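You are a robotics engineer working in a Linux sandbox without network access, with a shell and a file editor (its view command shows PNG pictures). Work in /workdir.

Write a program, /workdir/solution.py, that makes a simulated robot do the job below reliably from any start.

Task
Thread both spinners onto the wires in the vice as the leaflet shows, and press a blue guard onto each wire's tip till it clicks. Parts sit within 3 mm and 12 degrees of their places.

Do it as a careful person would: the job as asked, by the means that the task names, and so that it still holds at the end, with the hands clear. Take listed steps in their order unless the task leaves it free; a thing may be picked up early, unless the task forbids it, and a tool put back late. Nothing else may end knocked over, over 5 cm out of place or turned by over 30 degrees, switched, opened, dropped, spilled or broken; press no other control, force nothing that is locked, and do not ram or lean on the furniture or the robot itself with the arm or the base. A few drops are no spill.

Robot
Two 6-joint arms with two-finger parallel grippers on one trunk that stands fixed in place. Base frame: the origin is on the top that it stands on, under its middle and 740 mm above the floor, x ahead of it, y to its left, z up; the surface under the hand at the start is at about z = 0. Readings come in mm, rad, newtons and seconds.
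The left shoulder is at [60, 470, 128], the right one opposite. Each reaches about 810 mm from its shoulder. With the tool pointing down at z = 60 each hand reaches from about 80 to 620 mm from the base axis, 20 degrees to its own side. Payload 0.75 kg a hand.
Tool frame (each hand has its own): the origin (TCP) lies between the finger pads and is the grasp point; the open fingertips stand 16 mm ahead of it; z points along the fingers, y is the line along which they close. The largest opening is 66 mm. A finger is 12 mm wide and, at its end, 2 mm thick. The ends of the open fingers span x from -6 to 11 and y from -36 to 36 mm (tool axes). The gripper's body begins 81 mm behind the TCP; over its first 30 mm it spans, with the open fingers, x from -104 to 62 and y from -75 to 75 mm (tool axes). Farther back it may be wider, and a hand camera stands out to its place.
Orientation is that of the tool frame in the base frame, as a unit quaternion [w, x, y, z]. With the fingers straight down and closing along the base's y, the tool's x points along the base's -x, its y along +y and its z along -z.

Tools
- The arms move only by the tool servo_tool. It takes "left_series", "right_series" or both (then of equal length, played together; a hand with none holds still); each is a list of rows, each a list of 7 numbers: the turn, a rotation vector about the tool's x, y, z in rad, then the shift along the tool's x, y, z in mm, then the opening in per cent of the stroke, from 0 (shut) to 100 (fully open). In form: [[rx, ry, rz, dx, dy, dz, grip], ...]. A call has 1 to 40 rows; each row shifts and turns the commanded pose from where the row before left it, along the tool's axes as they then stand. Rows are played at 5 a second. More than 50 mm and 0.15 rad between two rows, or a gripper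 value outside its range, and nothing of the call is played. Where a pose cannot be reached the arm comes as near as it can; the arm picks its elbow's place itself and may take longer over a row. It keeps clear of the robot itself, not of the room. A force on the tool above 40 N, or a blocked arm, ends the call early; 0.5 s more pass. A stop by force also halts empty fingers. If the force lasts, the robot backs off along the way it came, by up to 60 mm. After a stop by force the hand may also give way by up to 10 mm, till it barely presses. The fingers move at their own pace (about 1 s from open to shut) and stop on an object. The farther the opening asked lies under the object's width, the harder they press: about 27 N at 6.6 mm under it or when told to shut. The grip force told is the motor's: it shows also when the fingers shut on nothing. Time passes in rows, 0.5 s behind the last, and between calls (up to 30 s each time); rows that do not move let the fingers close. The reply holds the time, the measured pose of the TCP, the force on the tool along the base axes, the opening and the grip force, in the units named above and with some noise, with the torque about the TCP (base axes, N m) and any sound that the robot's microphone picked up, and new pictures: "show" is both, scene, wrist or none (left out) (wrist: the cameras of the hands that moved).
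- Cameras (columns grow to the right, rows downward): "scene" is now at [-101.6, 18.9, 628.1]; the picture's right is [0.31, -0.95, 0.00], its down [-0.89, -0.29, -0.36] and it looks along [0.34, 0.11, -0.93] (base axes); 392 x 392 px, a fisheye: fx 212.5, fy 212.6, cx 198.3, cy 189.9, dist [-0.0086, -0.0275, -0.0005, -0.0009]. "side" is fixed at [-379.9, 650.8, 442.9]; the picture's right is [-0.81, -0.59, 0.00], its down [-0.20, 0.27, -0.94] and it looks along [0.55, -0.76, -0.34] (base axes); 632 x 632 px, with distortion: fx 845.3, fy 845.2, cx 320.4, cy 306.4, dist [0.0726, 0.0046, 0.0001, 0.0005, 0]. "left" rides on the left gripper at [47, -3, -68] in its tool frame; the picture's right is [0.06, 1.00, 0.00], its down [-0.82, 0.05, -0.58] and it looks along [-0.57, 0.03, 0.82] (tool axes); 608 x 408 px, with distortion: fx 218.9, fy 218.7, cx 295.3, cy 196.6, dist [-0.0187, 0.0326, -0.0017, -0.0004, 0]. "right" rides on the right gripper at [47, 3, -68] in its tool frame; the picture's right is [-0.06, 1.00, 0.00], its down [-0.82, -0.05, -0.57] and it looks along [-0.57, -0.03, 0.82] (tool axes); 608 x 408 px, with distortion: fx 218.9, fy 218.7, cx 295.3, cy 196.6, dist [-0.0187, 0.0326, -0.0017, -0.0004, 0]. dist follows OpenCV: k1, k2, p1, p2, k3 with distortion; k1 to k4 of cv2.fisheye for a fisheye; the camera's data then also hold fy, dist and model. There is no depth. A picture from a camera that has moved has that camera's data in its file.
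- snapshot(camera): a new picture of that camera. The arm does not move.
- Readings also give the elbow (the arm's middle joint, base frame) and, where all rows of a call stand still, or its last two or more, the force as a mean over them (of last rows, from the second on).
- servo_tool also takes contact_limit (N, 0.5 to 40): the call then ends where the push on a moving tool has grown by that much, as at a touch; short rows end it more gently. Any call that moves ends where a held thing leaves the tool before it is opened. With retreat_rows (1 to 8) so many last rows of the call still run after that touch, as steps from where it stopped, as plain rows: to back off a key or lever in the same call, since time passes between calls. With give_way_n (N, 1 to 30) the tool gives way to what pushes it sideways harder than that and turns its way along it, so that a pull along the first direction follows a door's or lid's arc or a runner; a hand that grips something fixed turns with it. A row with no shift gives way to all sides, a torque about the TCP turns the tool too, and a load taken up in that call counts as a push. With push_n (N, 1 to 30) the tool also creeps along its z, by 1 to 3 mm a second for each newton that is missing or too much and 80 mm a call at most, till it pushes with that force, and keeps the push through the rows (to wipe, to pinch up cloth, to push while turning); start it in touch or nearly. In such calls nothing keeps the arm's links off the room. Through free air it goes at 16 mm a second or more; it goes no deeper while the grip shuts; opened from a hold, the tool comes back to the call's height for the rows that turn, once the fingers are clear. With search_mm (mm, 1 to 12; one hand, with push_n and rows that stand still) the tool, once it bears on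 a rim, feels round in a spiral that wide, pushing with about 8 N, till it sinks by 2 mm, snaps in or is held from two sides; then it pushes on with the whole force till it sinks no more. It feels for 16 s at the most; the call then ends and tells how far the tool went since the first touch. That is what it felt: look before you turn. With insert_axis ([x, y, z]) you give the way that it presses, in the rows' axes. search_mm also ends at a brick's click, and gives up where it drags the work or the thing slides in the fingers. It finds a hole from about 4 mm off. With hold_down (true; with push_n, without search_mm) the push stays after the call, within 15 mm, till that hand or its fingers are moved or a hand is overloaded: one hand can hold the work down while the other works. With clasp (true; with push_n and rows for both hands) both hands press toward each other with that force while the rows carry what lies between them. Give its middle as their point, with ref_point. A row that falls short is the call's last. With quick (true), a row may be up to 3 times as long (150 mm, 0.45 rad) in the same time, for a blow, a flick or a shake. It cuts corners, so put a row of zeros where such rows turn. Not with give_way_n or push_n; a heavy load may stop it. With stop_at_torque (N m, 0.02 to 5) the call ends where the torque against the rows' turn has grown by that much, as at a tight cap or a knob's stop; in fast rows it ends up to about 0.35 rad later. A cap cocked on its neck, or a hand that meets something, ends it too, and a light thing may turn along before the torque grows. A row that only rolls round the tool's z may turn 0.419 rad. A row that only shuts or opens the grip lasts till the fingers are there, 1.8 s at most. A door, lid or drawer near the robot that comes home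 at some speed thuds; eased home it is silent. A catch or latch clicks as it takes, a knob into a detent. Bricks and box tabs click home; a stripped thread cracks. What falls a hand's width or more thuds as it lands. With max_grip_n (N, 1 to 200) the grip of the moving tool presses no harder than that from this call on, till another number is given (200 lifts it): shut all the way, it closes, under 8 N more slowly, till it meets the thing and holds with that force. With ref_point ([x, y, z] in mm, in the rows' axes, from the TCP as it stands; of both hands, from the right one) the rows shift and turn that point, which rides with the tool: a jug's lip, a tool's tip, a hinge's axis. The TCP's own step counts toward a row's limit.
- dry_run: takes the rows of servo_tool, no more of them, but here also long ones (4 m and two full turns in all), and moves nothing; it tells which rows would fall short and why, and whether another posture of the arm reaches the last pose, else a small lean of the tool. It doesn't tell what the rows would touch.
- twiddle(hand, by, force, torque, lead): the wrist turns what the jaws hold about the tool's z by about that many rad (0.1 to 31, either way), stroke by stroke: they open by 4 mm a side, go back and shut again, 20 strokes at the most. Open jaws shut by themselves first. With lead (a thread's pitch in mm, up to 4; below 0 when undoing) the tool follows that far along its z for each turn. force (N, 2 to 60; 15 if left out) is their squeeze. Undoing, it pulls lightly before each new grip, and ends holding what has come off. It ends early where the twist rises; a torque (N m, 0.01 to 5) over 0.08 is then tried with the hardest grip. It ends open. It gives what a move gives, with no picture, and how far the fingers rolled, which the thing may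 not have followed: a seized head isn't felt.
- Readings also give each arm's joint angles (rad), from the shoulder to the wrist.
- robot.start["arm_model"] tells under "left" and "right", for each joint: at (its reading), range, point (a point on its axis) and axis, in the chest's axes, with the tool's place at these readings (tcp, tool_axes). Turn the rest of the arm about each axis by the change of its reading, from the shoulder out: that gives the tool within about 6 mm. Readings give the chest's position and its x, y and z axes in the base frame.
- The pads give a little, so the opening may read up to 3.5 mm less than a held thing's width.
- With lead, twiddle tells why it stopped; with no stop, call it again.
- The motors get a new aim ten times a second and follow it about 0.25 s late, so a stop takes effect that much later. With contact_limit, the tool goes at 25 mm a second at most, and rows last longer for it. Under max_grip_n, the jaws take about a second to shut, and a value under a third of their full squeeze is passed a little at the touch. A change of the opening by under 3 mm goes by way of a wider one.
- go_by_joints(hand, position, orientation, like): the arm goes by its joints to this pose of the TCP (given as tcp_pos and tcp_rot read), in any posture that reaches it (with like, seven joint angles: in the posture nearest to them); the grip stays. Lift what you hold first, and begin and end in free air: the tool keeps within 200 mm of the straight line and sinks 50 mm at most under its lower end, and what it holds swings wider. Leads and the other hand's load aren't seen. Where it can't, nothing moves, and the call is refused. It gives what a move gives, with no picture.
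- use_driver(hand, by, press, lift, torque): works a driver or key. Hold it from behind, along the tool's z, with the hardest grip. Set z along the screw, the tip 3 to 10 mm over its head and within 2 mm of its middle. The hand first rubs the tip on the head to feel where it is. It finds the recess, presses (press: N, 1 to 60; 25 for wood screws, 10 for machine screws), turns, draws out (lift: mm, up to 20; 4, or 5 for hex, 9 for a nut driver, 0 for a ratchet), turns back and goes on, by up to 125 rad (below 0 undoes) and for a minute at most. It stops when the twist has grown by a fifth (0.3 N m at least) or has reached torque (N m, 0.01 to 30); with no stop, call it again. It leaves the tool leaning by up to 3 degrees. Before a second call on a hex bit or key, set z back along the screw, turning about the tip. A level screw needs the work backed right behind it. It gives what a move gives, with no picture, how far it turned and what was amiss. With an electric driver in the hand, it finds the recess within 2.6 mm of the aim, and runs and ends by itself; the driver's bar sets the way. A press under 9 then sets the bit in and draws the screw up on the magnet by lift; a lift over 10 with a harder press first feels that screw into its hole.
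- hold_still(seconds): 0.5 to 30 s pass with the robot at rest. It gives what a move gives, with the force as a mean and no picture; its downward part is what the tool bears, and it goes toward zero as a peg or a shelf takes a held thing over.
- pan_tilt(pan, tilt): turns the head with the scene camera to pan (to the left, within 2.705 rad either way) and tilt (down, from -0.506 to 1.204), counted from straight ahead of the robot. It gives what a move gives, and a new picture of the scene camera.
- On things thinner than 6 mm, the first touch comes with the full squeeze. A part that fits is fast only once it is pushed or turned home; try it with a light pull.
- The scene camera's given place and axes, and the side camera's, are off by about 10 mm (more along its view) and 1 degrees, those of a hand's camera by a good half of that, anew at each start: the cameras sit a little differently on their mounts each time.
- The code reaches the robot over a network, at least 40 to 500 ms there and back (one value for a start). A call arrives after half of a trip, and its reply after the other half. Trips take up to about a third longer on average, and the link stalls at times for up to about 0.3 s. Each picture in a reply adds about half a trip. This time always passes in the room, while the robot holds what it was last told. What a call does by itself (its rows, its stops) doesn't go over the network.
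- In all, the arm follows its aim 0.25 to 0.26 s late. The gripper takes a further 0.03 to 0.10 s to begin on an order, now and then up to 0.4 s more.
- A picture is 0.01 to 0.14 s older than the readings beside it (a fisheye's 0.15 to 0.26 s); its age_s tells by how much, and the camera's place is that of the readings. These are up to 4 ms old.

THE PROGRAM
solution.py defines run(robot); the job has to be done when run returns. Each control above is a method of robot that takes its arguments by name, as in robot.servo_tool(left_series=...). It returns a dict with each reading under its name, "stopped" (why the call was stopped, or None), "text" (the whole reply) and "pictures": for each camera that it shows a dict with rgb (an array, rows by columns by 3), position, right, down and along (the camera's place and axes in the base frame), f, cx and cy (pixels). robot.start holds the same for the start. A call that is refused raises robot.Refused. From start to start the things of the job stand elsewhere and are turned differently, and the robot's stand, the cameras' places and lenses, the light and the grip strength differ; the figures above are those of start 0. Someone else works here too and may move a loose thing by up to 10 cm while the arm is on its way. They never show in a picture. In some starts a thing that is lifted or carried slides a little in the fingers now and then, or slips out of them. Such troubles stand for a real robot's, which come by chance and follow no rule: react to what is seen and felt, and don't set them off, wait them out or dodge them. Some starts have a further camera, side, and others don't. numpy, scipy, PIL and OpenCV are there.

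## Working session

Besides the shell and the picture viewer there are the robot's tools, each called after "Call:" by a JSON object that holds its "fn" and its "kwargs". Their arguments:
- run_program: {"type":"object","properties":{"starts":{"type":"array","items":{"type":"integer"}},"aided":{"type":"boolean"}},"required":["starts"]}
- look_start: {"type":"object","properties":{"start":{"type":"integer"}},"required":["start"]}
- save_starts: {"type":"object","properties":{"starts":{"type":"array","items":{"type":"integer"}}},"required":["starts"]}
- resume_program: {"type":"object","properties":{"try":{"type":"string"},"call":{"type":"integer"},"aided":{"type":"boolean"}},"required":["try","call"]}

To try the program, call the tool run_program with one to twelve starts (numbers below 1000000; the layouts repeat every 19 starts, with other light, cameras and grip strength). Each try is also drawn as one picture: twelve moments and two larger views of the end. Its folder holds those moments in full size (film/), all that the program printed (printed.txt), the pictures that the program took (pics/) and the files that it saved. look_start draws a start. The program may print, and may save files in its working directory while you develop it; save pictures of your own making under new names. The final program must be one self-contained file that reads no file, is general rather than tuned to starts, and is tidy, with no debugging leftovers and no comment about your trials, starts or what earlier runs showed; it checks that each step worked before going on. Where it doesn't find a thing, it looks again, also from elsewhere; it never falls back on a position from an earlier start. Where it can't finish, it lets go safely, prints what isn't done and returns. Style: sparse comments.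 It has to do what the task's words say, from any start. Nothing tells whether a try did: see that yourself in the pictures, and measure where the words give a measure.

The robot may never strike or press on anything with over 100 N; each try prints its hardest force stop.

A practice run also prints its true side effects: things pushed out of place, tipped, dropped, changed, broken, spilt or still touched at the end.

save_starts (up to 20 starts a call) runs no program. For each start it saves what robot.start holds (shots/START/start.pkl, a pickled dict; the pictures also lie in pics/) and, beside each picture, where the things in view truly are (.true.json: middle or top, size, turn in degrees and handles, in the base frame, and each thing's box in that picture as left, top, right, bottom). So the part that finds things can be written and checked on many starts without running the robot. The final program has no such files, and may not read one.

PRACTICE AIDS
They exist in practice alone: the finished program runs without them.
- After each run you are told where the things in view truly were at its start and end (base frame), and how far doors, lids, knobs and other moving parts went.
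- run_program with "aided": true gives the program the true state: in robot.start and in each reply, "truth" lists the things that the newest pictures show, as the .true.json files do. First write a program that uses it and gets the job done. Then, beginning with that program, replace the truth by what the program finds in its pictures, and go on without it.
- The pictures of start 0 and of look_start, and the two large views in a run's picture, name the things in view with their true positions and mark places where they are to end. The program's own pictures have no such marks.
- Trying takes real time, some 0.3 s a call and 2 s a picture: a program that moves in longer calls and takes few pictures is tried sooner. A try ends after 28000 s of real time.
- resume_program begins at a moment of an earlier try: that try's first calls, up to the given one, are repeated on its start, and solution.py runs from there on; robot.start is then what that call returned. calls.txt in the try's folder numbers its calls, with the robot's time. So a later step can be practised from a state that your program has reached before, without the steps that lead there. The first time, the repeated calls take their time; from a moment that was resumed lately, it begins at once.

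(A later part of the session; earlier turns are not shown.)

```bash
cd /workdir; sed -n 420,860p solution.py
```

```text
    """A kind of part about its middle, the bore along z: convex pieces, the ends that show a hole, and other rings."""

    def __init__(self, profile, polar=False, holes=(-1, 1), creases=(), wings=False):
        self.profile = np.array(profile, float)
        self.polar, self.holes, self.creases, self.wings = polar, holes, creases, wings
        self.radius, self.half = self.profile.max(0)
        self.pieces = [lathe(profile, 32)]
        inset = max(self.half - 0.7 * self.radius, 0)
        self.rods = [(-inset * EZ, inset * EZ, self.radius + 0.3)]
        if wings:
            x = [4.5, 7, 10, 13, 16, 19, 21.5, 23.5, 24.4]
            wide = [1.7, 3.6, 5.2, 6.05, 6.46, 6.2, 5.1, 3, 0.5]
            flat = [(a, s * b, z) for a, b in zip(x, wide) for s in (-1, 1) for z in (-0.4, 0.4)]
            wing = carry(frame(rot(EX * PITCH)), flat)
            self.pieces += [wing, wing * [-1, -1, 1]]
            self.rods += [(s * 14 * EX, s * 19 * EX, 5.6) for s in (-1, 1)] + [(-12 * EX, 12 * EX, 3)]
        self.vertices = np.vstack(self.pieces)

    def resting(self, R, place):
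        return frame(R, [*place[:2], floor_at(place) - (self.vertices @ R[2]).min()])

    def attitudes(self, headings):
        """The ways in which it may rest on a level surface."""
        if self.wings:
            return [rot(EZ * h) @ rot(EX * roll) for h in headings for roll in (0, 0.6, -0.6, 1.6)]
        tilts = (1.75, -1.75) if self.polar else (1.57,) if self.half > self.radius else (0.8, 1.57, 2.35)
        return [np.eye(3), rot(EX * np.pi)][:1 + self.polar] + [rot(EZ * h) @ rot(EY * t) for h in headings for t in tilts]


def barrel(half):
    return Shape([(6.95 - 2.7 * t * t, half * t) for t in np.linspace(-1, 1, 9)])


PITCH, BORE, BALL = 0.585, 2.7, 6.35
SHAPES = {'bead': Shape([(np.sqrt(6.4 ** 2 - z * z), z) for z in np.linspace(-5, 5, 9)], creases=[(1.7, -3.5), (1.7, 3.5)]),
          'sleeve': Shape([(4.6, -9), (5, -8.5), (5, 8.5), (4.6, 9)]), 'brass body': barrel(13), 'silver body': barrel(10),
          'bell': Shape([(8.8, -6.5), (8.8, -4), (8.5, -1), (7.6, 2), (6.1, 4.7), (4, 6.5)], polar=True),
          'blade': Shape([(4.65, -6), (4.65, 6)], wings=True),
          'guard': Shape([(5.7, -8), (6, 0), (6, 5), (3.7, 8)], polar=True, holes=(-1,), creases=[(6, 4.9)])}
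HUES = {'red': (1.15, 0.35), 'orange': (0.92, 1.16), 'yellow': (0.31, 1.7), 'brass': (0.41, 1.15), 'green': (-0.3, 0.8),
        'blue': (-0.22, -0.4), 'white': (0.17, 0.25), 'black': (0.25, 0.33), 'silver': (0.21, 0.33)}
LEAFLET = [('red sleeve', 'green sleeve'), ('black bead', 'white bead'), ('brass body', 'silver body'),
           ('yellow bead', 'orange bead'), ('brass bell', 'yellow bead'), ('red bead', 'brass blade'),
           ('silver blade', 'black bead'), ('red bead', 'blue guard'), ('blue guard',)]


def hue(colour):
    return colour[..., :2] - colour[..., 1:]


def upright(T):
    return abs(T[2, 2]) > 0.99


def squared(grip, half):
    """A grip as it will be once the wire has rolled the part straight between the pads, about its lower hole."""
    bore = grip[:3, 2]
    R = rot(unit(np.cross(bore, bore * [1, 0, 1])) * np.arcsin(abs(bore[1]))) @ grip[:3, :3]
    return frame(R, carry(grip, -half * EZ) + half * R[:, 2])


def bead_shading(view, middle, bores):
    """For each direction of the bore: how well a lit bead with its flats and hole explains the picture of it."""
    sight_line = unit(view.eye - middle)
    side = unit(np.cross(sight_line, view.T[:3, 0]))
    axes, grid = np.array([side, np.cross(sight_line, side), sight_line]), np.linspace(-8, 8, 49)
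    x, y = np.meshgrid(grid, grid)
    ball = np.dstack([x, y, np.sqrt(np.maximum(BALL ** 2 - x * x - y * y, 0))])
    ground = [wave(k * np.arctan2(y, x)) for k in range(4) for wave in (np.cos, np.sin)]
    blur = np.exp(-2 * (grid[::2, None] - grid) ** 2) / 3.76
    pixels = view.project(middle + ball[::2, ::2, :2] @ axes[:2])
    used = (np.hypot(x, y)[::2, ::2] < 7.1) & view.shows(pixels)
    colours, scores = sample(view.rgb, pixels)[used] + 12, np.zeros(len(bores))
    weight = 1 / colours.mean(1, keepdims=True)
    for i, bore in enumerate(bores @ axes.T if used.sum() > 200 else []):
        bore = bore * np.copysign(1, bore[2])
        height = ball @ bore
        face, floor = (np.linalg.norm(ball - ((height - z) / max(bore[2], 1e-3))[..., None] * EZ - z * bore, axis=2)
                       for z in (5, 3.5))
        body, hole = (ball[..., 2] > 0) & np.where(height > 5, face < 3.9, height > -5), (height > 5) & (face < 3.2)
        normal = np.where(height > 5, bore[:, None, None], ball.transpose(2, 0, 1) / BALL)
        terms = np.array([body, *(body * normal), hole, hole & (floor < 1.75), x / 6, y / 6, *(~body * ground)])
        terms = blur @ terms @ blur.T
        rim = terms[0] * (1 - terms[0])
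        terms[6:8] *= rim
        A = np.vstack([terms[:, used], rim[used]]).T * weight
        factors = np.linalg.solve(A.T @ A + 0.01 * weight.mean() ** 2 * np.eye(A.shape[1]), A.T @ (colours * weight))
        scores[i] = -np.log(np.abs(colours * weight - A @ factors).mean())
    return scores


class Part:
    """T is its pose in the kit's frame while it rests, `grip` its pose in the tool frame while it is held."""

    def __init__(self, name):
        self.name, (self.colour, self.kind) = name, name.split()
        self.shape = SHAPES.get(name) or SHAPES[self.kind]
        self.T, self.grip, self.taken, self.on_peg = None, None, None, False
        self.views, self.last_seen, self.inspected, self.lay = [], np.zeros(3), False, np.eye(3)
        self.failed_grasps, self.not_at = [], []

    def rods(self):
        return [(carry(self.T, a), carry(self.T, b), r) for a, b, r in self.shape.rods]

    def balls(self):
        return np.array([[*carry(self.grip, p), r] for a, b, r in self.shape.rods for p in np.linspace(a, b, 3)])

    def cue(self, inner, outer):
        step = ramp(np.linalg.norm(inner - outer, axis=-1), 0.05, 0.25)
        if self.colour == 'silver' or self.colour in ('white', 'black') and self.grip is not None:
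            return step
        if self.colour == 'black':
            return ramp((outer - inner).mean(-1), 0.08, 0.35)
        if self.colour == 'white':
            return np.maximum(ramp((inner - outer)[..., 2], 0.03, 0.2), 0.3 * step)
        toward = (unit(HUES[self.colour] - hue(outer)) * hue(inner - outer)).sum(-1)
        return np.maximum(ramp(toward, 0.03, 0.22), 0.2 * step)

    def edges(self, view, T, reach):
        pieces, groups = [carry(T, piece) for piece in self.shape.pieces], []
        rings = [view.project(piece[view.hull(piece)]) for piece in pieces] if self.shape.wings else []
        for i, piece in enumerate(pieces):
            points, tangents = outline(view, piece, 1.5)
            free = np.ones(len(points), bool)
            for ring in rings[:i] + rings[i + 1:]:
                side, to = np.roll(ring, -1, 0) - ring, view.project(points)[:, None] - ring
                free &= (side[:, 0] * to[..., 1] - side[:, 1] * to[..., 0]).min(1) < 0
            groups.append(Edges(view, points[free], tangents[free], self.cue, reach))
        distance = np.linalg.norm(view.eye - T[:3, 3])
        close, circle = distance < 135, lathe([(1, 0)], 20 if distance < 135 else 10) @ T[:3, :3].T
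        for end, face in zip((-1, 1), self.shape.profile[[0, -1]]):
            normal = end * T[:3, 2]
            facing = unit(view.eye - carry(T, face[1] * EZ)) @ normal
            rims = [(BORE, face[1])] * (end in self.shape.holes) + [face] * bool(close or self.colour in ('silver', 'brass'))
            rims += [(r, z) for r, z in self.shape.creases if z * end > 0 and facing > 0.75 and distance < 170]
            if reach <= 4 and facing > 0.35:
                groups += [Edges(view, carry(T, z * EZ) + r * circle, np.cross(circle, normal), any_step, min(reach, 3))
                           for r, z in rims]
        return [g for g in groups if g.count]

    def fit(self, views, guess, spread, reaches, T=None):
        """The pose that lays the part on its edges in the views, the share of them that match, and its covariance."""
        stiffness = np.linalg.inv(spread) if np.ndim(spread) == 2 else np.diag(np.asarray(spread, float) ** -2)
        T, share, information = guess if T is None else T, 0, 0
        for reach in reaches:
            groups = [g for view in views for g in self.edges(view, T, reach)]
            if sum(g.count for g in groups) < 12:
                return T, 0, np.linalg.inv(stiffness)
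            step, information, match = settle(groups, [g.motion(T[:3, 3]) for g in groups], gap(guess, T), stiffness,
                                              narrowing(reach))
            T, share = nudge(T, step), match.mean()
        return T, share, np.linalg.inv(stiffness + information)

    def bore_scores(self, view, guess, attitudes):
        """How well each attitude of a bead near the guessed place suits a picture."""
        ball, middle = lathe([(np.sqrt(BALL ** 2 - z * z), z) for z in np.linspace(-6, 6, 11)]), guess
        for reach in (6, 3):
            edges = Edges(view, *outline(view, ball + middle, 1), self.cue, reach)
            if edges.count:
                middle = middle + settle([edges], [edges.slope], guess - middle, np.eye(3) / 4, narrowing(reach))[0]
        return bead_shading(view, middle, np.array(attitudes)[:, :, 2])

    def lose(self, reason):
        self.not_at.append(self.T[:3, 3])
        self.T, self.grip, self.on_peg = None, None, False
        raise Trouble('the %s %s' % (self.name, reason))

    def recheck(self, view, loose):
        """The pose of the resting part as this picture has it."""
        T, share, _ = self.fit([view], self.T, [loose, loose, 0.3, 0.01, 0.01, 0.02], (10, 6, 4, 3))
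        if share < 0.28:
            self.lose('is no longer where it was')
        return T

    def in_hand(self, view, knocked=False):
        """The pose of the held part from the holder's picture; it may have slid, and a bead or a knocked part turned."""
        view.hidden[:] = 0
        expected, closing = view.tool @ self.taken, view.tool[:3, 1]
        side = unit(np.cross(closing, expected[:3, 3] - view.eye))
        axes = np.c_[side, closing, np.cross(side, closing)]

        def best(spread, reaches, starts):
            poses = [nudge(expected, np.kron(np.eye(2), axes) @ start) for start in np.array(starts, float)]
            return max((self.fit([view], expected, turned(axes, spread), reaches, pose) for pose in poses),
                       key=lambda found: found[1])[:2]

        T, share = best([0.6, 0.3, 0.6, 0.02, 0.04, 0.02], (4, 4, 3), [np.zeros(6)])
        others = [(*best([3, 0.4, 2, 0.02, 0.03, 0.02], (8, 4, 4, 3), [[x, 0, 0, 0, 0, 0] for x in (0, -3, 3, -6, 6)]), 0.1)]
        if self.kind == 'bead':
            rolls = [[0, 0, 0, a, b, 0] for a in np.linspace(-0.45, 0.45, 7) for b in (0, -0.3, 0.3)[:1 + 2 * knocked]]
            rolled, fit = best([1, 0.3, 0.7, 0.3, 0.25 if knocked else 0.04, 0.1], (4, 3, 3), rolls)
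            far = ramp(np.linalg.norm(gap(rolled, expected)[3:]), 0.3, 0.8)
            others.append((rolled, fit, 0.02 if knocked else 0.02 + 0.1 * far))
        else:
            turns = [[x, 0, 0, 0, b, 0] for x in (0, -2.5, 2.5) for b in (0, -0.2, 0.2, -0.4, 0.4)]
            others.append((*best([2.5, 0.4, 1.5, 0.03, 0.25, 0.03], (4, 4, 3, 3), turns), 0.06 if knocked else 0.2))
        moved, better, handicap = max(others, key=lambda other: other[1] - other[2])
        if better - handicap > share:
            T, self.taken = moved, inverse(view.tool) @ moved
        self.grip = inverse(view.tool) @ T
        return T

    def tint(self, views, T):
        """The colour that the views show where the part would be."""
        colours = [np.zeros((0, 3))]
        for view in views:
            inside = np.zeros_like(view.hidden)
            for piece in self.shape.pieces:
                view.paint(inside, carry(T, piece))
            colours.append(view.rgb[(cv2.erode(inside, None) > 0) & (view.hidden == 0)])
        colours = np.vstack(colours)
        return np.log(np.median(colours, 0) + 12) if len(colours) else np.zeros(3)

    def takes(self, colour):
        """Whether a colour can be this part's."""
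        off = {name: np.linalg.norm((hue(colour) - h) * [1.5, 1]) for name, h in HUES.items()}
        return off[self.colour] < min(off.values()) + (0.3 if self.colour in ('brass', 'yellow') else 0.15)

    def matches(self, views, T):
        """The stricter test for a fitted pose: brass in the shade is nearly grey, but still yellowish."""
        colour = self.tint(views, T)
        return self.takes(colour) and not (self.colour in ('silver', 'white', 'black') and hue(colour) @ [-1, 1] > 0.32)

    def rest(self, views, starts, reaches, loose=4.0):
        """The best of some resting poses, fitted to the views, with its share of matching edges."""
        found = []
        for T in starts:
            level = upright(T)
            spread = [0.4, 0.01, 0.01, 0.3 if self.shape.wings else 0.01] if level else [1.5, 0.2, 0.2, 0.3]
            for _ in range(1 + level):
                T, share, _ = self.fit(views, T, [loose, loose, *spread], reaches)
            found.append((T, share + 0.03 * (level and T[2, 2] > 0)))
        return max(found, key=lambda f: f[1])

    def examine(self, views):
        """How the part rests, from new close views; tried from all its attitudes, and once more if that moves it."""
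        T, shape = self.T, self.shape
        if self.kind == 'bead':
            T = shape.resting(np.eye(3), T[:3, 3])
            middle = self.fit(views, T, [3, 3, 1, 0.01, 0.01, 0.01], (10, 8, 4, 3))[0][:3, 3]
            attitudes = [np.eye(3)] + [rot(EZ * h * DEG) @ rot(EY * t * DEG)
                                       for t in (52, 66, 79, 90) for h in range(0, 360, 12)]
            scores = sum((self.bore_scores(view, middle, attitudes) for view in views), np.eye(len(attitudes))[0] / 20)
            T = shape.resting(attitudes[np.argmax(scores)], middle)
            return self.fit(views, T, [1.5, 1.5, 0.7, 0.01, 0.01, 0.01], (4, 3))[:2]
        for _ in range(3):
            headings = heading_of(T) + np.array([0, -0.25, 0.25]) if shape.wings else np.arange(6) * np.pi / 6
            starts = [T] + [shape.resting(R, T[:3, 3]) for R in shape.attitudes(headings)]
            T, share = self.rest((views + self.views)[:4], starts, (8, 4, 3, 3), 2)
            if np.linalg.norm((T - starts[0])[:3, 3]) < 1.5:
                break
        return T, share


def to_rods(points, a, b, radius):
    """Distance from each point to the nearest of some capsules."""
    d = b - a
    length = (d * d).sum(-1) + 1e-9
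    along = points @ d.T - (a * d).sum(-1)
    t = np.clip(along / length, 0, 1)
    square = (points * points).sum(-1)[..., None] - 2 * points @ a.T + (a * a).sum(-1) - t * (2 * along - t * length)
    return (np.sqrt(np.maximum(square, 0)) - radius).min(-1)


def to_box(points, low, high):
    return np.linalg.norm(points - np.clip(points, low, high), axis=-1)


def floor_at(point):
    if np.all((point[:2] > VICE[0]) & (point[:2] < VICE[1])):
        return VICE_TOP + 1
    return BOARD_TOP if np.all(np.abs(point[:2]) < BOARD) else 0


def askew(T):
    """How far a blade is turned from lying along the vice."""
    return heading_of(T) % np.pi - np.pi / 2


class Wire:
    def __init__(self, name):
        self.name, self.tip, self.stack = name, WIRES[name], []

    def seat(self, part):
        """The height of the part's middle when it is in its place."""
        below = self.stack[:self.stack.index(part)] if part in self.stack else self.stack
        return self.tip[2] if part.kind == 'guard' else COLLET_TOP + sum(2 * p.shape.half for p in below) + part.shape.half

    def at(self, z, R=np.eye(3)):
        return frame(R, [*self.tip[:2], z])

    def rods(self):
        return [(self.at(60)[:3, 3], self.tip - EZ, 1.2)]


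class Room:
    """What the arms must keep clear of, in the kit's frame."""

    def __init__(self, base, parts):
        self.base, self.parts, self.wires = base, parts, [Wire(name) for name in WIRES]
        self.leaflet, self.sounds = np.array([160.0, 0.0]), []

    def clicked(self):
        """A guard snaps as it takes and pops as it is pulled off."""
        return self.sounds[-1:] == ['snap']

    def bench(self):
        """Two corners of the area where parts may lie."""
        return np.array([[self.base[0, 3] - 170, -450], [225, 450]])

    def rods(self, skip, fixed):
        rods = [([u, v, 9], [u, v, 13], 4.5) for u, v in PEGS] + [([u, v, 9], [u, v, 25], 1) for u, v in PEGS]
        rods += [([u, v, 38], [u, v, 56], 10.5) for u, v, _ in WIRES.values()]
        mast = ((0, 0, 0), (0, 0, 28), 54), ((0, 0, 40), (0, 0, 84), 35), ((0, 0, 90), (-125, 0, 600), 20)
        columns = [((x, y, 38), (60, y, 42), r) for y in (-470, 470) for x, r in ((60, 126), (-80, 65))]
        rods += [(carry(self.base, a), carry(self.base, b), r) for a, b, r in (*mast, *columns)]
        things = self.wires + [part for part in self.parts if part.T is not None and not fixed]
        rods += [rod for thing in things if thing not in skip for rod in thing.rods()]
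        return [np.array(column, float) for column in zip(*rods)]

    def distance(self, points, skip=(), fixed=False):
        u, v, z = np.moveaxis(points, -1, 0)
        ahead = self.leaflet[0] + self.leaflet[1] * v - u
        boxes = (([*-BOARD, -9], [*BOARD, BOARD_TOP]), ([*VICE[0], 0], [*VICE[1], VICE_TOP + 1]),
                 ([185, -620, 0], [500, -262, 100]), ([185, 232, 0], [500, 620, 85]),
                 ([50, -620, 0], [175, -465, 40]), ([55, 445, 0], [175, 620, 40]))
        return np.min([z, v + 600, 480 - u, 640 - z, to_rods(points, *self.rods(skip, fixed)),
                       *(to_box(points, *box) for box in boxes),
                       np.max([0.89 * ahead + 0.45 * z, z - 270, v - 220, -245 - v], 0)], 0)


# Errors of an arm: the pose of its base, the zeros of its joints, the pose of its tool.
DOUBT = np.diag(np.r_[15, 15, 2, 0.005, 0.006, 0.015, 0.01, 0.007, 0.008, 0.03, 0.03, 0.04,
                      0.5, 0.5, 0.7, 0.004, 0.004, 0.004] ** 2)


class Hand:
    """One arm with its gripper and camera; it learns the arm's errors from every picture of the kit."""

    def __init__(self, robot, name, room):
        self.robot, self.name, self.room, self.rng = robot, name, room, np.random.default_rng(1)
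        s = 1 if name == 'right' else -1
        self.sign, self.shoulder = np.array([s, 1, 1, s, 1, s]), np.array([60, -470 * s, 128.0])
        self.root = room.base @ frame(p=self.shoulder)
        self.errors, self.doubt = np.zeros(18), DOUBT
        self.mount = self.given_mount = inverse(self.read(robot.start)) @ camera_frame(robot.start['pictures'][name])
        self.rest = backward(frame(tool_axes(np.pi, 0), [210, 100 * s, 140]))
        self.aim, self.drift = self.q + sag(self.q), np.inf
        self.goal, self.lag, self.sense, self.rounds = np.zeros(6), np.zeros(6), np.ones(6), 0
        self.opening, self.load, self.other = OPEN, None, None

    def read(self, reply):
        w, x, y, z = reply[self.name + '_tcp_rot']
        T = frame(Rotation.from_quat([x, y, z, w]).as_matrix(), reply[self.name + '_tcp_pos'])
        q = np.delete(reply[self.name + '_joint angles'], 2) * self.sign
        weight = 1 / np.array([0.06] * 3 + [0.0008] * 3)
        miss = gap(frame(p=-self.shoulder) @ T, forward(q)) * weight
        self.q = q + np.linalg.lstsq(np.vstack([jacobian(q) * weight[:, None], np.eye(6) / 0.0004]),
                                     np.r_[miss, np.zeros(6)], rcond=None)[0]
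        self.width = reply[self.name + '_width']
        return T

    def pose(self, q=None, errors=None):
        q, e = self.q if q is None else q, self.errors if errors is None else errors
        return nudge(self.root, e[:6]) @ forward(q + e[6:12]) @ nudge(np.eye(4), e[12:])

    def posture(self, T):
        e = self.errors
        q = backward(inverse(nudge(self.root, e[:6])) @ T @ inverse(nudge(np.eye(4), e[12:])))
        if q is not None and all(np.all((a > LOW) & (a < HIGH)) for a in (q, q - e[6:12])):
            return q - e[6:12]
        return None

    def balls(self, postures, opening=None):
        """Centres and radii of spheres that cover the gripper, what it holds, and the arm."""
        axes, elbow, wrist, tcp = links(np.atleast_2d(postures) + self.errors[6:12])
        balls = hand_balls(opening or max(self.width, self.opening))
        if self.load and not opening:
            balls = np.vstack([balls, self.load.balls()])
        t = np.linspace(0, 1, 7)[:, None]
        centres = np.concatenate([tcp[:, None] + balls[:, :3] @ axes[5].transpose(0, 2, 1),
                                  elbow[:, None] * (1 - t) + wrist[:, None] * t,
                                  np.array([[0, 0, 230], [0, -35, 300], [0, 35, 300]]) @ axes[1].transpose(0, 2, 1)], 1)
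        return carry(nudge(self.root, self.errors[:6]), centres), np.r_[balls[:, 3], [36] * 10]

    def clearance(self, postures, opening=None, skip=(), alone=False, pad=3):
        """Free room round the arm at each posture; all that is bulkier than the fingers is padded."""
        centres, radii = self.balls(postures, opening)
        radii = radii + pad * (radii > 15)
        free = (self.room.distance(centres, skip) - radii).min(1)
        if not alone:
            theirs, sizes = self.other.balls(self.other.q)
            free = np.minimum(free, (to_rods(centres, theirs[0], theirs[0], sizes) - radii).min(1))
        folded = np.linalg.norm(centres[:, 3, None] - centres[:, -10:-4], axis=-1).min(1) < 55
        return np.where(folded, -1, free)

    def look(self, picture, q=None):
        """The picture as a view placed by the kit's edges; the arm's errors are learnt on the way."""
        q = self.q if q is None else q
        guess = self.pose(q) @ self.mount
        rates = np.array([gap(self.pose(q, self.errors + 1e-5 * e) @ self.mount, guess) for e in np.eye(18)]).T / 1e-5
        spread = rates @ self.doubt @ rates.T + np.diag(np.array([0.6] * 3 + [0.0025] * 3) ** 2)
        view = self.view(picture, guess, self.width)
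        blur = np.sqrt(np.trace(spread[:3, :3])) + 220 * np.sqrt(np.trace(spread[3:, 3:]))
        reaches = [r for r in (44, 30, 16, 8) if r < 2.5 * blur] + [4, 3]
        beads = [p.T[:3, 3] for p in self.room.parts if p.on_peg]
        information, view.matched = locate(view, np.linalg.inv(spread), reaches, beads)
        if view.matched > 30:
            gain = self.doubt @ rates.T
            self.errors = self.errors + gain @ np.linalg.solve(spread, gap(view.T, guess))
            self.doubt = self.doubt - gain @ np.linalg.solve(np.eye(6) + information @ spread, information) @ gain.T
        view.tool = view.T @ inverse(self.mount)
        view.slack = self.pose(q) @ inverse(view.tool)
        return view

    def view(self, picture, T, opening):
        view = View(picture, T)
        for side in (-1, 1):
            for piece in finger(side, opening):
                view.paint(view.hidden, carry(T @ inverse(self.mount), piece), 2)
        return view

    def probe(self):
        """A view that serves to try out what the open hand's camera would see."""
        return self.view(self.robot.start['pictures'][self.name], self.mount, OPEN)

    def snap(self):
        return self.look(self.play([], show=True)['pictures'][self.name])

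    def play(self, postures, show=False, wait=0):
        """Command the postures one after the other; gives the last reply."""
        poses = [forward(q) for q in stride([self.aim, *postures])]
        steps = [inverse(a) @ b for a, b in zip(poses, poses[1:])] + [np.eye(4)] * (wait + show)
        rows = [[*rotvec(T[:3, :3]).tolist(), *T[:3, 3].tolist(), float(100 * self.opening / OPEN)] for T in steps]
        self.drift += len(rows)
        while rows:
            last = {'show': 'wrist'} if show and len(rows) <= 40 else {}
            reply = self.robot.servo_tool(**{self.name + '_series': rows[:40]}, **last)
            rows = rows[40:]
            self.heed(reply)
        self.aim = postures[-1] if len(postures) else self.aim
```

```bash
cd /workdir; sed -n 860,1270p solution.py
```

```text
        self.aim = postures[-1] if len(postures) else self.aim
        return reply

    def heed(self, reply):
        self.read(reply)
        self.other.read(reply)
        self.room.sounds += re.findall(r'\b(snap|pop)\b', reply['text'])
        faults = [reply['stopped']] if reply['stopped'] else re.findall('.*(?:out of reach|leant on).*', reply['text'])
        if faults:
            self.aim, self.drift = self.q + sag(self.q), np.inf
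            raise Trouble(faults[0])

    def resync(self):
        """Make the commanded pose known again, by ordering the arm to where it is."""
        T = forward(self.aim)
        x, y, z, w = Rotation.from_matrix(T[:3, :3]).as_quat().tolist()
        with suppress(self.robot.Refused):
            self.heed(self.robot.go_by_joints(hand=self.name, position=(T[:3, 3] + self.shoulder).tolist(),
                                              orientation=[w, x, y, z], like=np.insert(self.aim * self.sign, 2, 0).tolist()))
            self.drift = 0

    def lifted(self, q, height=250):
        T = self.pose(q)
        for rise in np.linspace(max(height - T[2, 3], 0), 0, 8):
            above = self.posture(frame(p=rise * EZ) @ T)
            if above is not None:
                return above
        return q

    def route(self, start, goal, margin, rounds):
        """Postures that lead from start to goal through free air, by plain ways or two random trees; else None."""
        ends, tips = self.clearance([start, goal]), links(np.array([start, goal]))[3]

        def follow(*way):
            path = stride(way, 0.35)
            room = (ends - 1.5 + 0.2 * np.linalg.norm(links(path)[3][:, None] - tips, axis=2)).min(1)
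            blocked = np.r_[self.clearance(path) < np.minimum(margin, room), True]
            return path[max(np.argmax(blocked) - 1, 0)], blocked.sum() == 1

        def grow(tree, target):
            branch = tree[np.argmin([np.abs(way[-1] - target) @ LEVERS for way in tree])]
            reached, free = follow(branch[-1], target)
            tree.append(branch + [reached if free else (branch[-1] + 3 * reached) / 4])
            return free

        a, b = self.lifted(start), self.lifted(goal)
        low_a, low_b = (self.lifted(q, self.pose(q)[2, 3] + 50) for q in (start, goal))
        for via in ([], [low_b], [low_a], [low_a, low_b], [b], [a], [a, b], [a, self.rest, b]):
            if follow(start, *via, goal)[1]:
                return [start, *via, goal]
        trees, known = ([[start]], [[goal]]), np.array([start, a, goal, b, self.rest])
        for i in range(rounds):
            grow(trees[i % 2], np.clip(self.rng.dirichlet([0.4] * 5) @ known + self.rng.normal(0, 0.35, 6), LOW, HIGH))
            if grow(trees[1 - i % 2], trees[i % 2][-1][-1]):
                ahead, way = trees[0][-1][1:] + trees[1][-1][-2::-1], [start]
                while ahead:
                    skip = next(j for j in reversed(range(len(ahead))) if j == 0 or follow(way[-1], ahead[j])[1])
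                    way, ahead = way + [ahead[skip]], ahead[skip + 1:]
                return way
        return None

    def travel(self, goal, show=False, margin=18):
        if self.drift == np.inf or self.drift > 400 and not self.load and self.clearance(self.q)[0] > 20:
            self.resync()
        start = self.aim - sag(self.aim)
        way = self.route(start, goal, margin, 0)
        if goal is not self.rest and (way is None or self.clearance(goal)[0] < margin) and self.other.park():
            way = None
        way = way or self.route(start, goal, margin, 150) or self.route(start, goal, margin / 2, 400)
        if way is None:
            raise Trouble('no free way for the %s arm' % self.name)
        path = stride(way)
        tight = self.clearance(path) < 12
        path = np.vstack([np.linspace(path[i], path[i + 1], 2 + 2 * tight[i:i + 2].any())[1:] for i in range(len(path) - 1)])
        reply = self.play([q + sag(q) for q in path], show)
        return self.look(reply['pictures'][self.name]) if show else reply

    def park(self):
        return np.abs(self.q - self.rest).max() > 0.1 and self.travel(self.rest)

    def reachable(self, T):
        q = self.posture(T)
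        if q is None:
            raise Trouble('out of reach of the %s arm' % self.name)
        return q

    def approach(self, target, up, tolerance, tries=7):
        """Come down onto a pose, again and again, till the command allows for the joints' friction."""
        goal = self.reachable(target)
        way = goal - self.reachable(frame(p=16 * up) @ target)
        if np.abs(goal - self.goal).max() > 0.03:
            self.sense, self.lag, self.rounds = np.where(way < 0, -1, 1), -0.25 * way, 0
        self.goal, drag = goal, self.sense * FRICTION
        for _ in range(tries):
            end = goal + sag(goal) + self.lag + drag
            top = end - self.sense * np.maximum(way * self.sense, 0.012) - 2 * drag
            self.play([(self.aim + top) / 2, top, *(top + t * (end - top) for t in (0, 0.45, 0.72, 0.87, 0.95, 1))], wait=1)
            miss = (self.pose() - target)[:3, 3]
            if across(miss, up) < tolerance and abs(miss @ up) < 1.5 + tolerance:
                return
            self.rounds += 1
            self.lag = self.lag + max(0.9 / self.rounds, 0.4) * np.clip(goal - self.q, -0.025, 0.025)
        if np.linalg.norm(miss) > 8:
            raise Trouble('the %s arm is held back' % self.name)

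    def glide(self, shift, step=4.0, show=False, wait=0):
        """Go on in a straight line from where the last approach or glide ended."""
        start, count = self.pose(self.goal), int(np.linalg.norm(shift) / step) + 1
        path = np.array([self.reachable(frame(p=shift * t) @ start) for t in np.linspace(0, 1, count + 1)])
        sense = np.clip(np.gradient(path, axis=0) * count / np.linalg.norm(shift) / 0.0003, -1, 1)
        bias = sense * FRICTION + np.maximum(sense * self.sense, 0) * self.lag
        self.goal = path[-1]
        return self.play([q + sag(q) + b for q, b in zip(path, bias)], show, wait)

    def grip(self, opening, push=0.0):
        """Move the fingers, with the joints' commands in the middle of their friction but for a share of their push."""
        easy = self.q + sag(self.q)
        self.play([easy + push * (self.aim - easy)])
        self.opening = opening
        self.play([], wait=1)
        self.goal, self.lag = self.q, np.zeros(6)

    def rise(self, height):
        """Go straight up from where the hand is, as far toward that height as the arm reaches."""
        self.goal, self.lag = self.q, np.zeros(6)
        shift = self.pose(self.lifted(self.q, height))[2, 3] - self.pose()[2, 3]
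        if shift > 2:
            self.glide(shift * EZ, 8)

    def vantage(self, point, slope, distance, seen_from=()):
        """A posture near the present one from which the open hand's camera sees a point, `slope` off the vertical."""
        options = []
        for azimuth in np.arange(0, 360, 20) * DEG:
            ray = rot(EZ * azimuth) @ rot(EY * slope) @ EZ
            alike = np.array([unit(eye - point) @ ray for eye in seen_from])
            if np.any(alike > 0.93):
                continue
            again = 3 * ramp(alike, 0.6, 1).sum()
            for turn, tilt in ((0, 0), (0, 0.35), (0.5, 0.2), (-0.5, 0.2), (np.pi, 0)):
                R = tool_axes(azimuth + turn, 0.85 + slope if turn == np.pi else 0.6 - slope + tilt)
                q = self.posture(frame(R, point + distance * ray - R @ self.mount[:3, 3]))
                if q is not None:
                    options.append((np.abs(q - self.q) @ LEVERS + again + abs(turn) % np.pi + tilt, q, ray))
        for _, q, ray in sorted(options, key=lambda option: option[0]):
            sight_line = point + np.linspace(25, distance, 20)[:, None] * ray
            if self.clearance(q, OPEN, alone=True)[0] > 14 and self.room.distance(sight_line).min() > 4:
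                return q
        return None


def sag(q):
    """What a command needs on top of a posture to bear the arm's weight."""
    return np.array([0, -3.4e-5 * np.hypot(*links(q)[2][:2]), -0.009, 0, 0, 0])


def overview(hand, heading, rng):
    """The posture with about that heading, well clear of everything, whose picture holds most of the kit's edges."""
    probe, options = hand.probe(), [(0, hand.rest)]
    boxes = (-BOARD, BOARD, BOARD_TOP), (*VICE, VICE_TOP)
    rim = np.vstack([line(a, b, 15)[0] for box in boxes for a, b, _ in top_sides(probe, *box)])
    for u, v, turn, lean in rng.uniform([-140, 0, -0.2, -0.1], [60, 260, 0.2, 0.4], (150, 4)):
        q = hand.posture(frame(tool_axes(heading + turn, lean), [u, v * np.sign(hand.shoulder[1]), 260]))
        if q is not None and hand.clearance(q)[0] > 35:
            probe.T = hand.pose(q) @ hand.mount
            near = ramp(np.linalg.norm(rim - probe.eye, axis=1), 650, 400)
            options.append((probe.shows(probe.project(rim), 20) @ near, q))
    return max(options, key=lambda option: option[0])[1]


def calibrate(hand, rng):
    """Look at the kit from three postures, to learn the camera's mount and the arm's errors."""
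    hand.errors, hand.doubt, shots = np.zeros(18), DOUBT, []
    for turn in np.sign(hand.shoulder[1]) * np.array([-50, -10, 30]) * DEG:
        hand.travel(overview(hand, np.pi + turn, rng), margin=35)
        shots.append((hand.play([], show=True)['pictures'][hand.name], hand.q))
    bright = dict(shots[0][0], rgb=np.max([picture['rgb'] for picture, _ in shots], 0))
    hand.mount, fit = fit_mount(View(bright, hand.given_mount), hand.given_mount)
    views = [hand.look(*shot) for shot in shots]
    if fit < 0.5 or np.median([view.matched for view in views]) < 120:
        raise Trouble('the %s camera does not make out the kit' % hand.name)


def sight(view, points):
    """How well a view shows things at these points, from 0 to 1."""
    ray = view.eye - points
    distance = np.linalg.norm(ray, axis=-1)
    over_vice = np.zeros(len(points), bool)
    for z in (20, VICE_TOP + 3):
        passing = points + ray * (np.maximum(z - points[:, 2], 0) / ray[:, 2])[:, None]
        over_vice |= np.all((passing[:, :2] > VICE[0] - 5) & (passing[:, :2] < VICE[1] + 5), 1) & (points[:, 2] < VICE_TOP)
    seen = np.all([view.shows(view.project(points + d), 8) for d in 12 * np.array([EX, -EX, EY, -EY])], 0)
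    return seen * ~over_vice * ramp(distance, 380, 230) * ramp(ray[:, 2] / distance, 0.5, 0.8)


def plan_survey(hands, points, rng, most):
    """Postures whose pictures together show the points several times over."""
    options = []
    for hand in hands:
        probe = hand.probe()
        for _ in range(250):
            place = points[rng.integers(len(points))] * [1, 1, 0] + rng.normal(0, [70, 70, 0]) + rng.uniform(110, 230) * EZ
            toward = hand.root[:3, 3] - place
            heading = np.arctan2(toward[1], toward[0]) + rng.uniform(-1.6, 1.6)
            q = hand.posture(frame(tool_axes(heading, rng.uniform(0, 0.45)), place))
            if q is not None and q[2] > 0.6 and hand.clearance(q, alone=True)[0] > 25:
                probe.T = hand.pose(q) @ hand.mount
                options.append((hand, q, sight(probe, points)))
    chosen, covered = [], np.zeros(len(points))
    while options and len(chosen) < most:
        gains = [(shown * 0.4 ** covered).mean() for _, _, shown in options]
        if max(gains) < 0.012:
            break
        hand, q, shown = options.pop(int(np.argmax(gains)))
        chosen.append((hand, q))
        covered += shown
    return chosen


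def survey(hands, points, rng, most):
    chosen, views = plan_survey(hands, points, rng, most), []
    for hand in hands:
        todo, hand.opening = [q for h, q in chosen if h is hand], OPEN
        while todo:
            q = todo.pop(int(np.argmin([np.abs(q - hand.q) @ LEVERS for q in todo])))
            with suppress(Trouble):
                views.append(hand.travel(q, show=True))
    return views


def best_views(views, point, count):
    rated = sorted(((sight(view, point[None])[0], i) for i, view in enumerate(views)), reverse=True)
    return [views[i] for quality, i in rated[:count] if quality > 0.25 * rated[0][0] > 0]


def from_above(views, points, measure):
    """Mean over the views of something measured on their pictures of a level grid."""
    total, weight, coarse = 0, 0.15, points[::3, ::3]
    for view in views:
        shown = cv2.resize(sight(view, coarse.reshape(-1, 3)).reshape(coarse.shape[:2]), points.shape[1::-1])
        if shown.any():
            total, weight = total + shown * measure(np.log(sample(view.rgb, view.project(points)) + 12)), weight + shown
    return np.float32(total / weight + np.zeros(points.shape[:2]))


def find_leaflet(views):
    """The foot of the leaflet as u = a + b v."""
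    u, v = np.mgrid[140:245:1.0, -200:170:2.0]
    rise = from_above(views, np.dstack([u, v, 0 * u + 2]), lambda c: np.clip(np.gradient(c[..., 0], axis=0), -0.06, 0.06))
    lines = np.mgrid[155:230:1.0, -0.07:0.071:0.005].reshape(2, -1).T
    rows = lines @ [np.ones(u.shape[1]), v[0]] - 140
    score = sample(rise, np.dstack(np.broadcast_arrays(np.arange(u.shape[1]), rows))).mean(1)
    return lines[np.argmax(score)] if score.max() > 0.012 else None


def oddness(colour):
    coarse = np.clip((colour - 2.4) * 78, 0, 255).astype(np.uint8)
    return np.sqrt(np.minimum(np.linalg.norm(np.float32(coarse) - cv2.medianBlur(coarse, 19), axis=-1) / 78, 0.6))


def spots(views, room, on_vice):
    """Places where something small lies, each with how plain it is and the best middle and heading for a blade."""
    cell, corner = 1.5, room.bench()[0] - 10
    u, v = np.mgrid[corner[0]:230:cell, corner[1]:460:cell]
    points = np.dstack([u, v, 0 * u + (VICE_TOP + 7 if on_vice else 11)])
    odd = cv2.GaussianBlur(from_above(views, points, oddness) ** 2, (0, 0), 2)
    odd -= np.maximum(*(median_filter(odd, size) for size in ((1, 71), (71, 1))))
    for place in [*PEGS, *(p.T[:2, 3] for p in room.parts if p.T is not None)]:
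        odd *= ramp(np.hypot(u - place[0], v - place[1]), 4, 9)
    peaks = (odd == cv2.dilate(odd, np.ones((9, 9)))) & (odd > 0.1)
    peaks &= (u < room.leaflet[0] + room.leaflet[1] * v - 7) | (abs(v + 12) > 245)
    peaks &= on_vice == (to_box(points[..., :2], *VICE) == 0)
    peaks[peaks] = room.distance(points[peaks] + 12 * EZ, fixed=True) > 4
    bars = np.mgrid[-15:16:3, -15:16:3, 0:np.pi:np.pi / 12].reshape(3, -1).T
    along = np.linspace(-22, 22, 12)[:, None] * np.c_[np.cos(bars[:, 2]), np.sin(bars[:, 2])][:, None]
    for place, plain in sorted(zip(points[peaks], odd[peaks]), key=lambda peak: -peak[1])[:40]:
        cover = sample(odd, ((place[:2] + bars[:, None, :2] + along - corner) / cell)[..., ::-1])
        yield place, plain, bars[np.argmax(np.sqrt(np.maximum(cover, 0)).mean(1))] + [*place[:2], 0]


def award(claims, room, wanted):
    """Give each wanted part the best pose claimed for its name where no other part lies."""
    for _, name, T, views in sorted(claims, key=lambda claim: -claim[0]):
        part = next((p for p in wanted if p.name == name and p.T is None), None)
        rods = [rod for p in room.parts if p.T is not None for rod in p.rods()]
        if part and not (rods and to_rods(T[None, :3, 3], *map(np.array, zip(*rods)))[0] < 4):
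            part.T, part.views, part.last_seen, part.inspected = T, views, T[:3, 3], False


def find_beads(views, room, wanted):
    beads, claims = [part for part in wanted if part.kind == 'bead' and part.T is None], []
    for u, v in PEGS:
        place = frame(p=[u, v, BEAD_Z])
        near = best_views(views, place[:3, 3], 4)
        for part in {part.name: part for part in beads}.values():
            if near and part.takes(part.tint(near, place)):
                share = part.fit(near, place, [1, 1, 0.3, 0.01, 0.01, 0.01], (4, 3))[1]
                claims += [(share, part.name, place, near)] * int(share > 0.28)
    award(claims, room, beads)
    for part in beads:
        part.on_peg = part.T is not None


def find_parts(views, room, wanted):
    find_beads(views, room, wanted)
    kinds, claims = {part.name: part for part in wanted if part.T is None}.values(), []
    for place, plain, bar in [*spots(views, room, False), *spots(views, room, True)]:
        near = best_views(views, place, 4)
        colour = Part('white bead').tint(near, frame(p=place))
        for part in kinds:
            shape = part.shape
            middle, headings = (bar, bar[2:]) if shape.wings else (place, np.arange(4) * np.pi / 4)
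            starts = [shape.resting(R, middle) for R in shape.attitudes(headings)]
            if near and (part.takes(colour) or part.takes(part.tint(near, starts[0]))):
                T, share = part.rest(near, starts, (7, 4, 3))
                if share > 0.33 and share + plain > 0.56 and part.matches(near, T):
                    doubt = 0.25 * ramp(sum(sight(view, place[None])[0] for view in near), 1.5, 0.3)
                    doubt += 0.12 * sum(np.linalg.norm(T[:3, 3] - wrong) < 12 for wrong in part.not_at)
                    claims.append((share + min(plain, 0.25) + 0.2 * shape.wings - doubt, part.name, T, near))
    award(claims, room, wanted)


class Grasp:
    """A way to take a resting part. `axes` are the tool's in the part's frame, `held` the same once the fingers
    have squared it, with the part right way up for the wire."""

    def __init__(self, part, axes, held, gape, aside):
        self.choice, T, shape = (axes, held, gape, aside), part.T, part.shape
        R = T[:3, :3] @ axes
        self.width = np.ptp(shape.vertices @ held[:, 1] if abs(held[0, 1]) > 0.5 else shape.pieces[0] @ held[:, 1])
        self.opening = min(self.width + gape, OPEN)
        self.up = unit(EZ - R[2, 1] * R[:, 1])
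        self.tool = frame(R, T[:3, 3] - R @ (PINCH + aside * EX))
        tips = carry(self.tool, [(x, y * (self.opening + 3) / 2, FINGERTIP) for x in (-1.6, 8.3) for y in (-1, 0, 1)])
        self.short = max(0, *(floor_at(tip) + 1.5 - tip[2] for tip in tips))
        self.tool[:3, 3] += self.short * self.up
        self.grip = frame(held.T, carry(inverse(self.tool), T[:3, 3]) * [1, 0, 1])
        self.hover = (carry(T, shape.pieces[0]) @ self.up).max() - (tips @ self.up).min() - self.short + 3
        self.threads = abs(held[2, 1]) < 0.1
        slant, lean = np.arctan2(R[2, 0], -R[2, 2]), np.arctan2(held[2, 0], -held[2, 2])
        squaring = np.arccos(min(abs(axes[:, 1] @ held[:, 1]), 1)) * shape.wings
        self.failures = sum(ramp(np.trace(R.T @ failed), 2, 3) for failed in part.failed_grasps)
        self.cost = ((slant - 0.2) ** 2 + 0.5 * (lean - 0.35) ** 2 * self.threads + 0.1 * self.short + 2 * abs(R[2, 1])
                     + 3 * squaring + 3 * (self.width > 30) + 0.3 * (14 - gape) + abs(aside) + self.failures)

    def at(self, height):
        return frame(p=height * self.up) @ self.tool


def grasps(part, asides):
    shape, R = part.shape, part.T[:3, :3]
    level = np.arctan2(R[2, 1], R[2, 0]) if not shape.wings and abs(R[2, 2]) < 0.99 else 0
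    choices = []
    for heading in level + np.arange(0, 360, 90 if shape.wings else 15) * DEG:
        for lean in np.arange(-144, 145, 8) * DEG:
            held = tool_axes(heading, lean)
            by_hub = shape.wings and abs(held[1, 1]) > 0.5
            for held in [held, rot(EX * np.pi / 2) @ held][:1 + by_hub]:
                for flip in (0, np.pi)[:2 - shape.polar]:
                    for roll in (0, -0.2, 0.2, -0.4, 0.4)[:5 if by_hub else 1]:
                        axes = rot((EX if shape.wings else rot(EZ * level)[:, 1]) * (flip + roll)) @ held
                        if R[2] @ axes[:, 2] < -0.72 and abs(R[2] @ axes[:, 1]) < (0.45 if shape.wings else 0.14):
                            choices.append((axes, held))
    if not shape.wings and abs(R[2, 2]) < 0.99:
        for heading in np.arctan2(R[1, 2], R[0, 2]) + np.arange(90, 450, 15 if part.kind == 'bead' else 180) * DEG:
            choices += [(R.T @ tool_axes(heading, lean),) * 2 for lean in np.arange(-40, 41, 10) * DEG]
    found = [Grasp(part, axes, held, gape, aside) for axes, held in choices for gape in (14, 8) for aside in asides]
    return sorted((grasp for grasp in found if grasp.short < 4.5 and grasp.failures < 1.9), key=lambda grasp: grasp.cost)


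def strain(postures):
    """A cost for coming near the joints' limits."""
    return (ramp(np.minimum(postures - LOW, HIGH - postures), 0.3, 0) ** 2).sum(-1).max()


def pick_cost(hand, part, grasp):
    postures = []
    for height in (0, 5, grasp.hover, grasp.hover + 18, grasp.hover + 40):
        postures.append(hand.posture(grasp.at(height)))
        if postures[-1] is None:
            return np.inf
    bare = hand.clearance(postures, grasp.opening, [part], alone=True, pad=-3)
    if bare[0] < 0.3 or bare[1:].min() < 2:
        return np.inf
    free = hand.clearance(postures, grasp.opening, [part], alone=True)
    tight = 2 * ramp(free[1], 6, 2) + 2 * ramp(free[2:].min(), 14, 2) ** 2 + 0.6 * max(-free.min(), 0)
    return grasp.cost + strain(np.array(postures)) + tight


def way_down(hand, part, grip, width, wire, R, margin):
    """Bringing a held part down a wire with its axes at R: (cost, R, height of its middle when it is let go) or None."""
    shape, grip, postures = part.shape, squared(grip, part.shape.half), []
    seat = wire.seat(part) + {'guard': -2, 'blade': 1}.get(part.kind, 4)
    heights = np.r_[wire.tip[2] + shape.half + np.array([35, 4]), np.linspace(wire.tip[2] - shape.half - 6, seat, 12)]
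    if part.kind == 'guard' or seat > heights[2]:
        heights = np.r_[heights[:2], seat]
    bulk = hand_balls(width)
    bulk = bulk[bulk[:, 1] == 0]
    for z in heights:
        tool = wire.at(z, R) @ inverse(grip)
        q = hand.posture(tool)
        if q is None or (to_rods(carry(tool, bulk[:, :3]), *map(np.array, zip(*wire.rods()))) - bulk[:, 3]).min() < margin + 2:
            break
        postures.append(q)
    if len(postures) < 3:
        return None
    free = hand.clearance(postures, width + 10, [wire, part, *wire.stack], alone=True)
    count = int(np.argmin(np.r_[free, 0] > margin))
    if count < (len(heights) if shape.wings else 3):
        return None
    low = heights[count - 1]
    return strain(np.array(postures[:count])) + ramp(free[:count].min(), 25, 6) ** 2 + ((low - seat) / 60) ** 2, R, low
```

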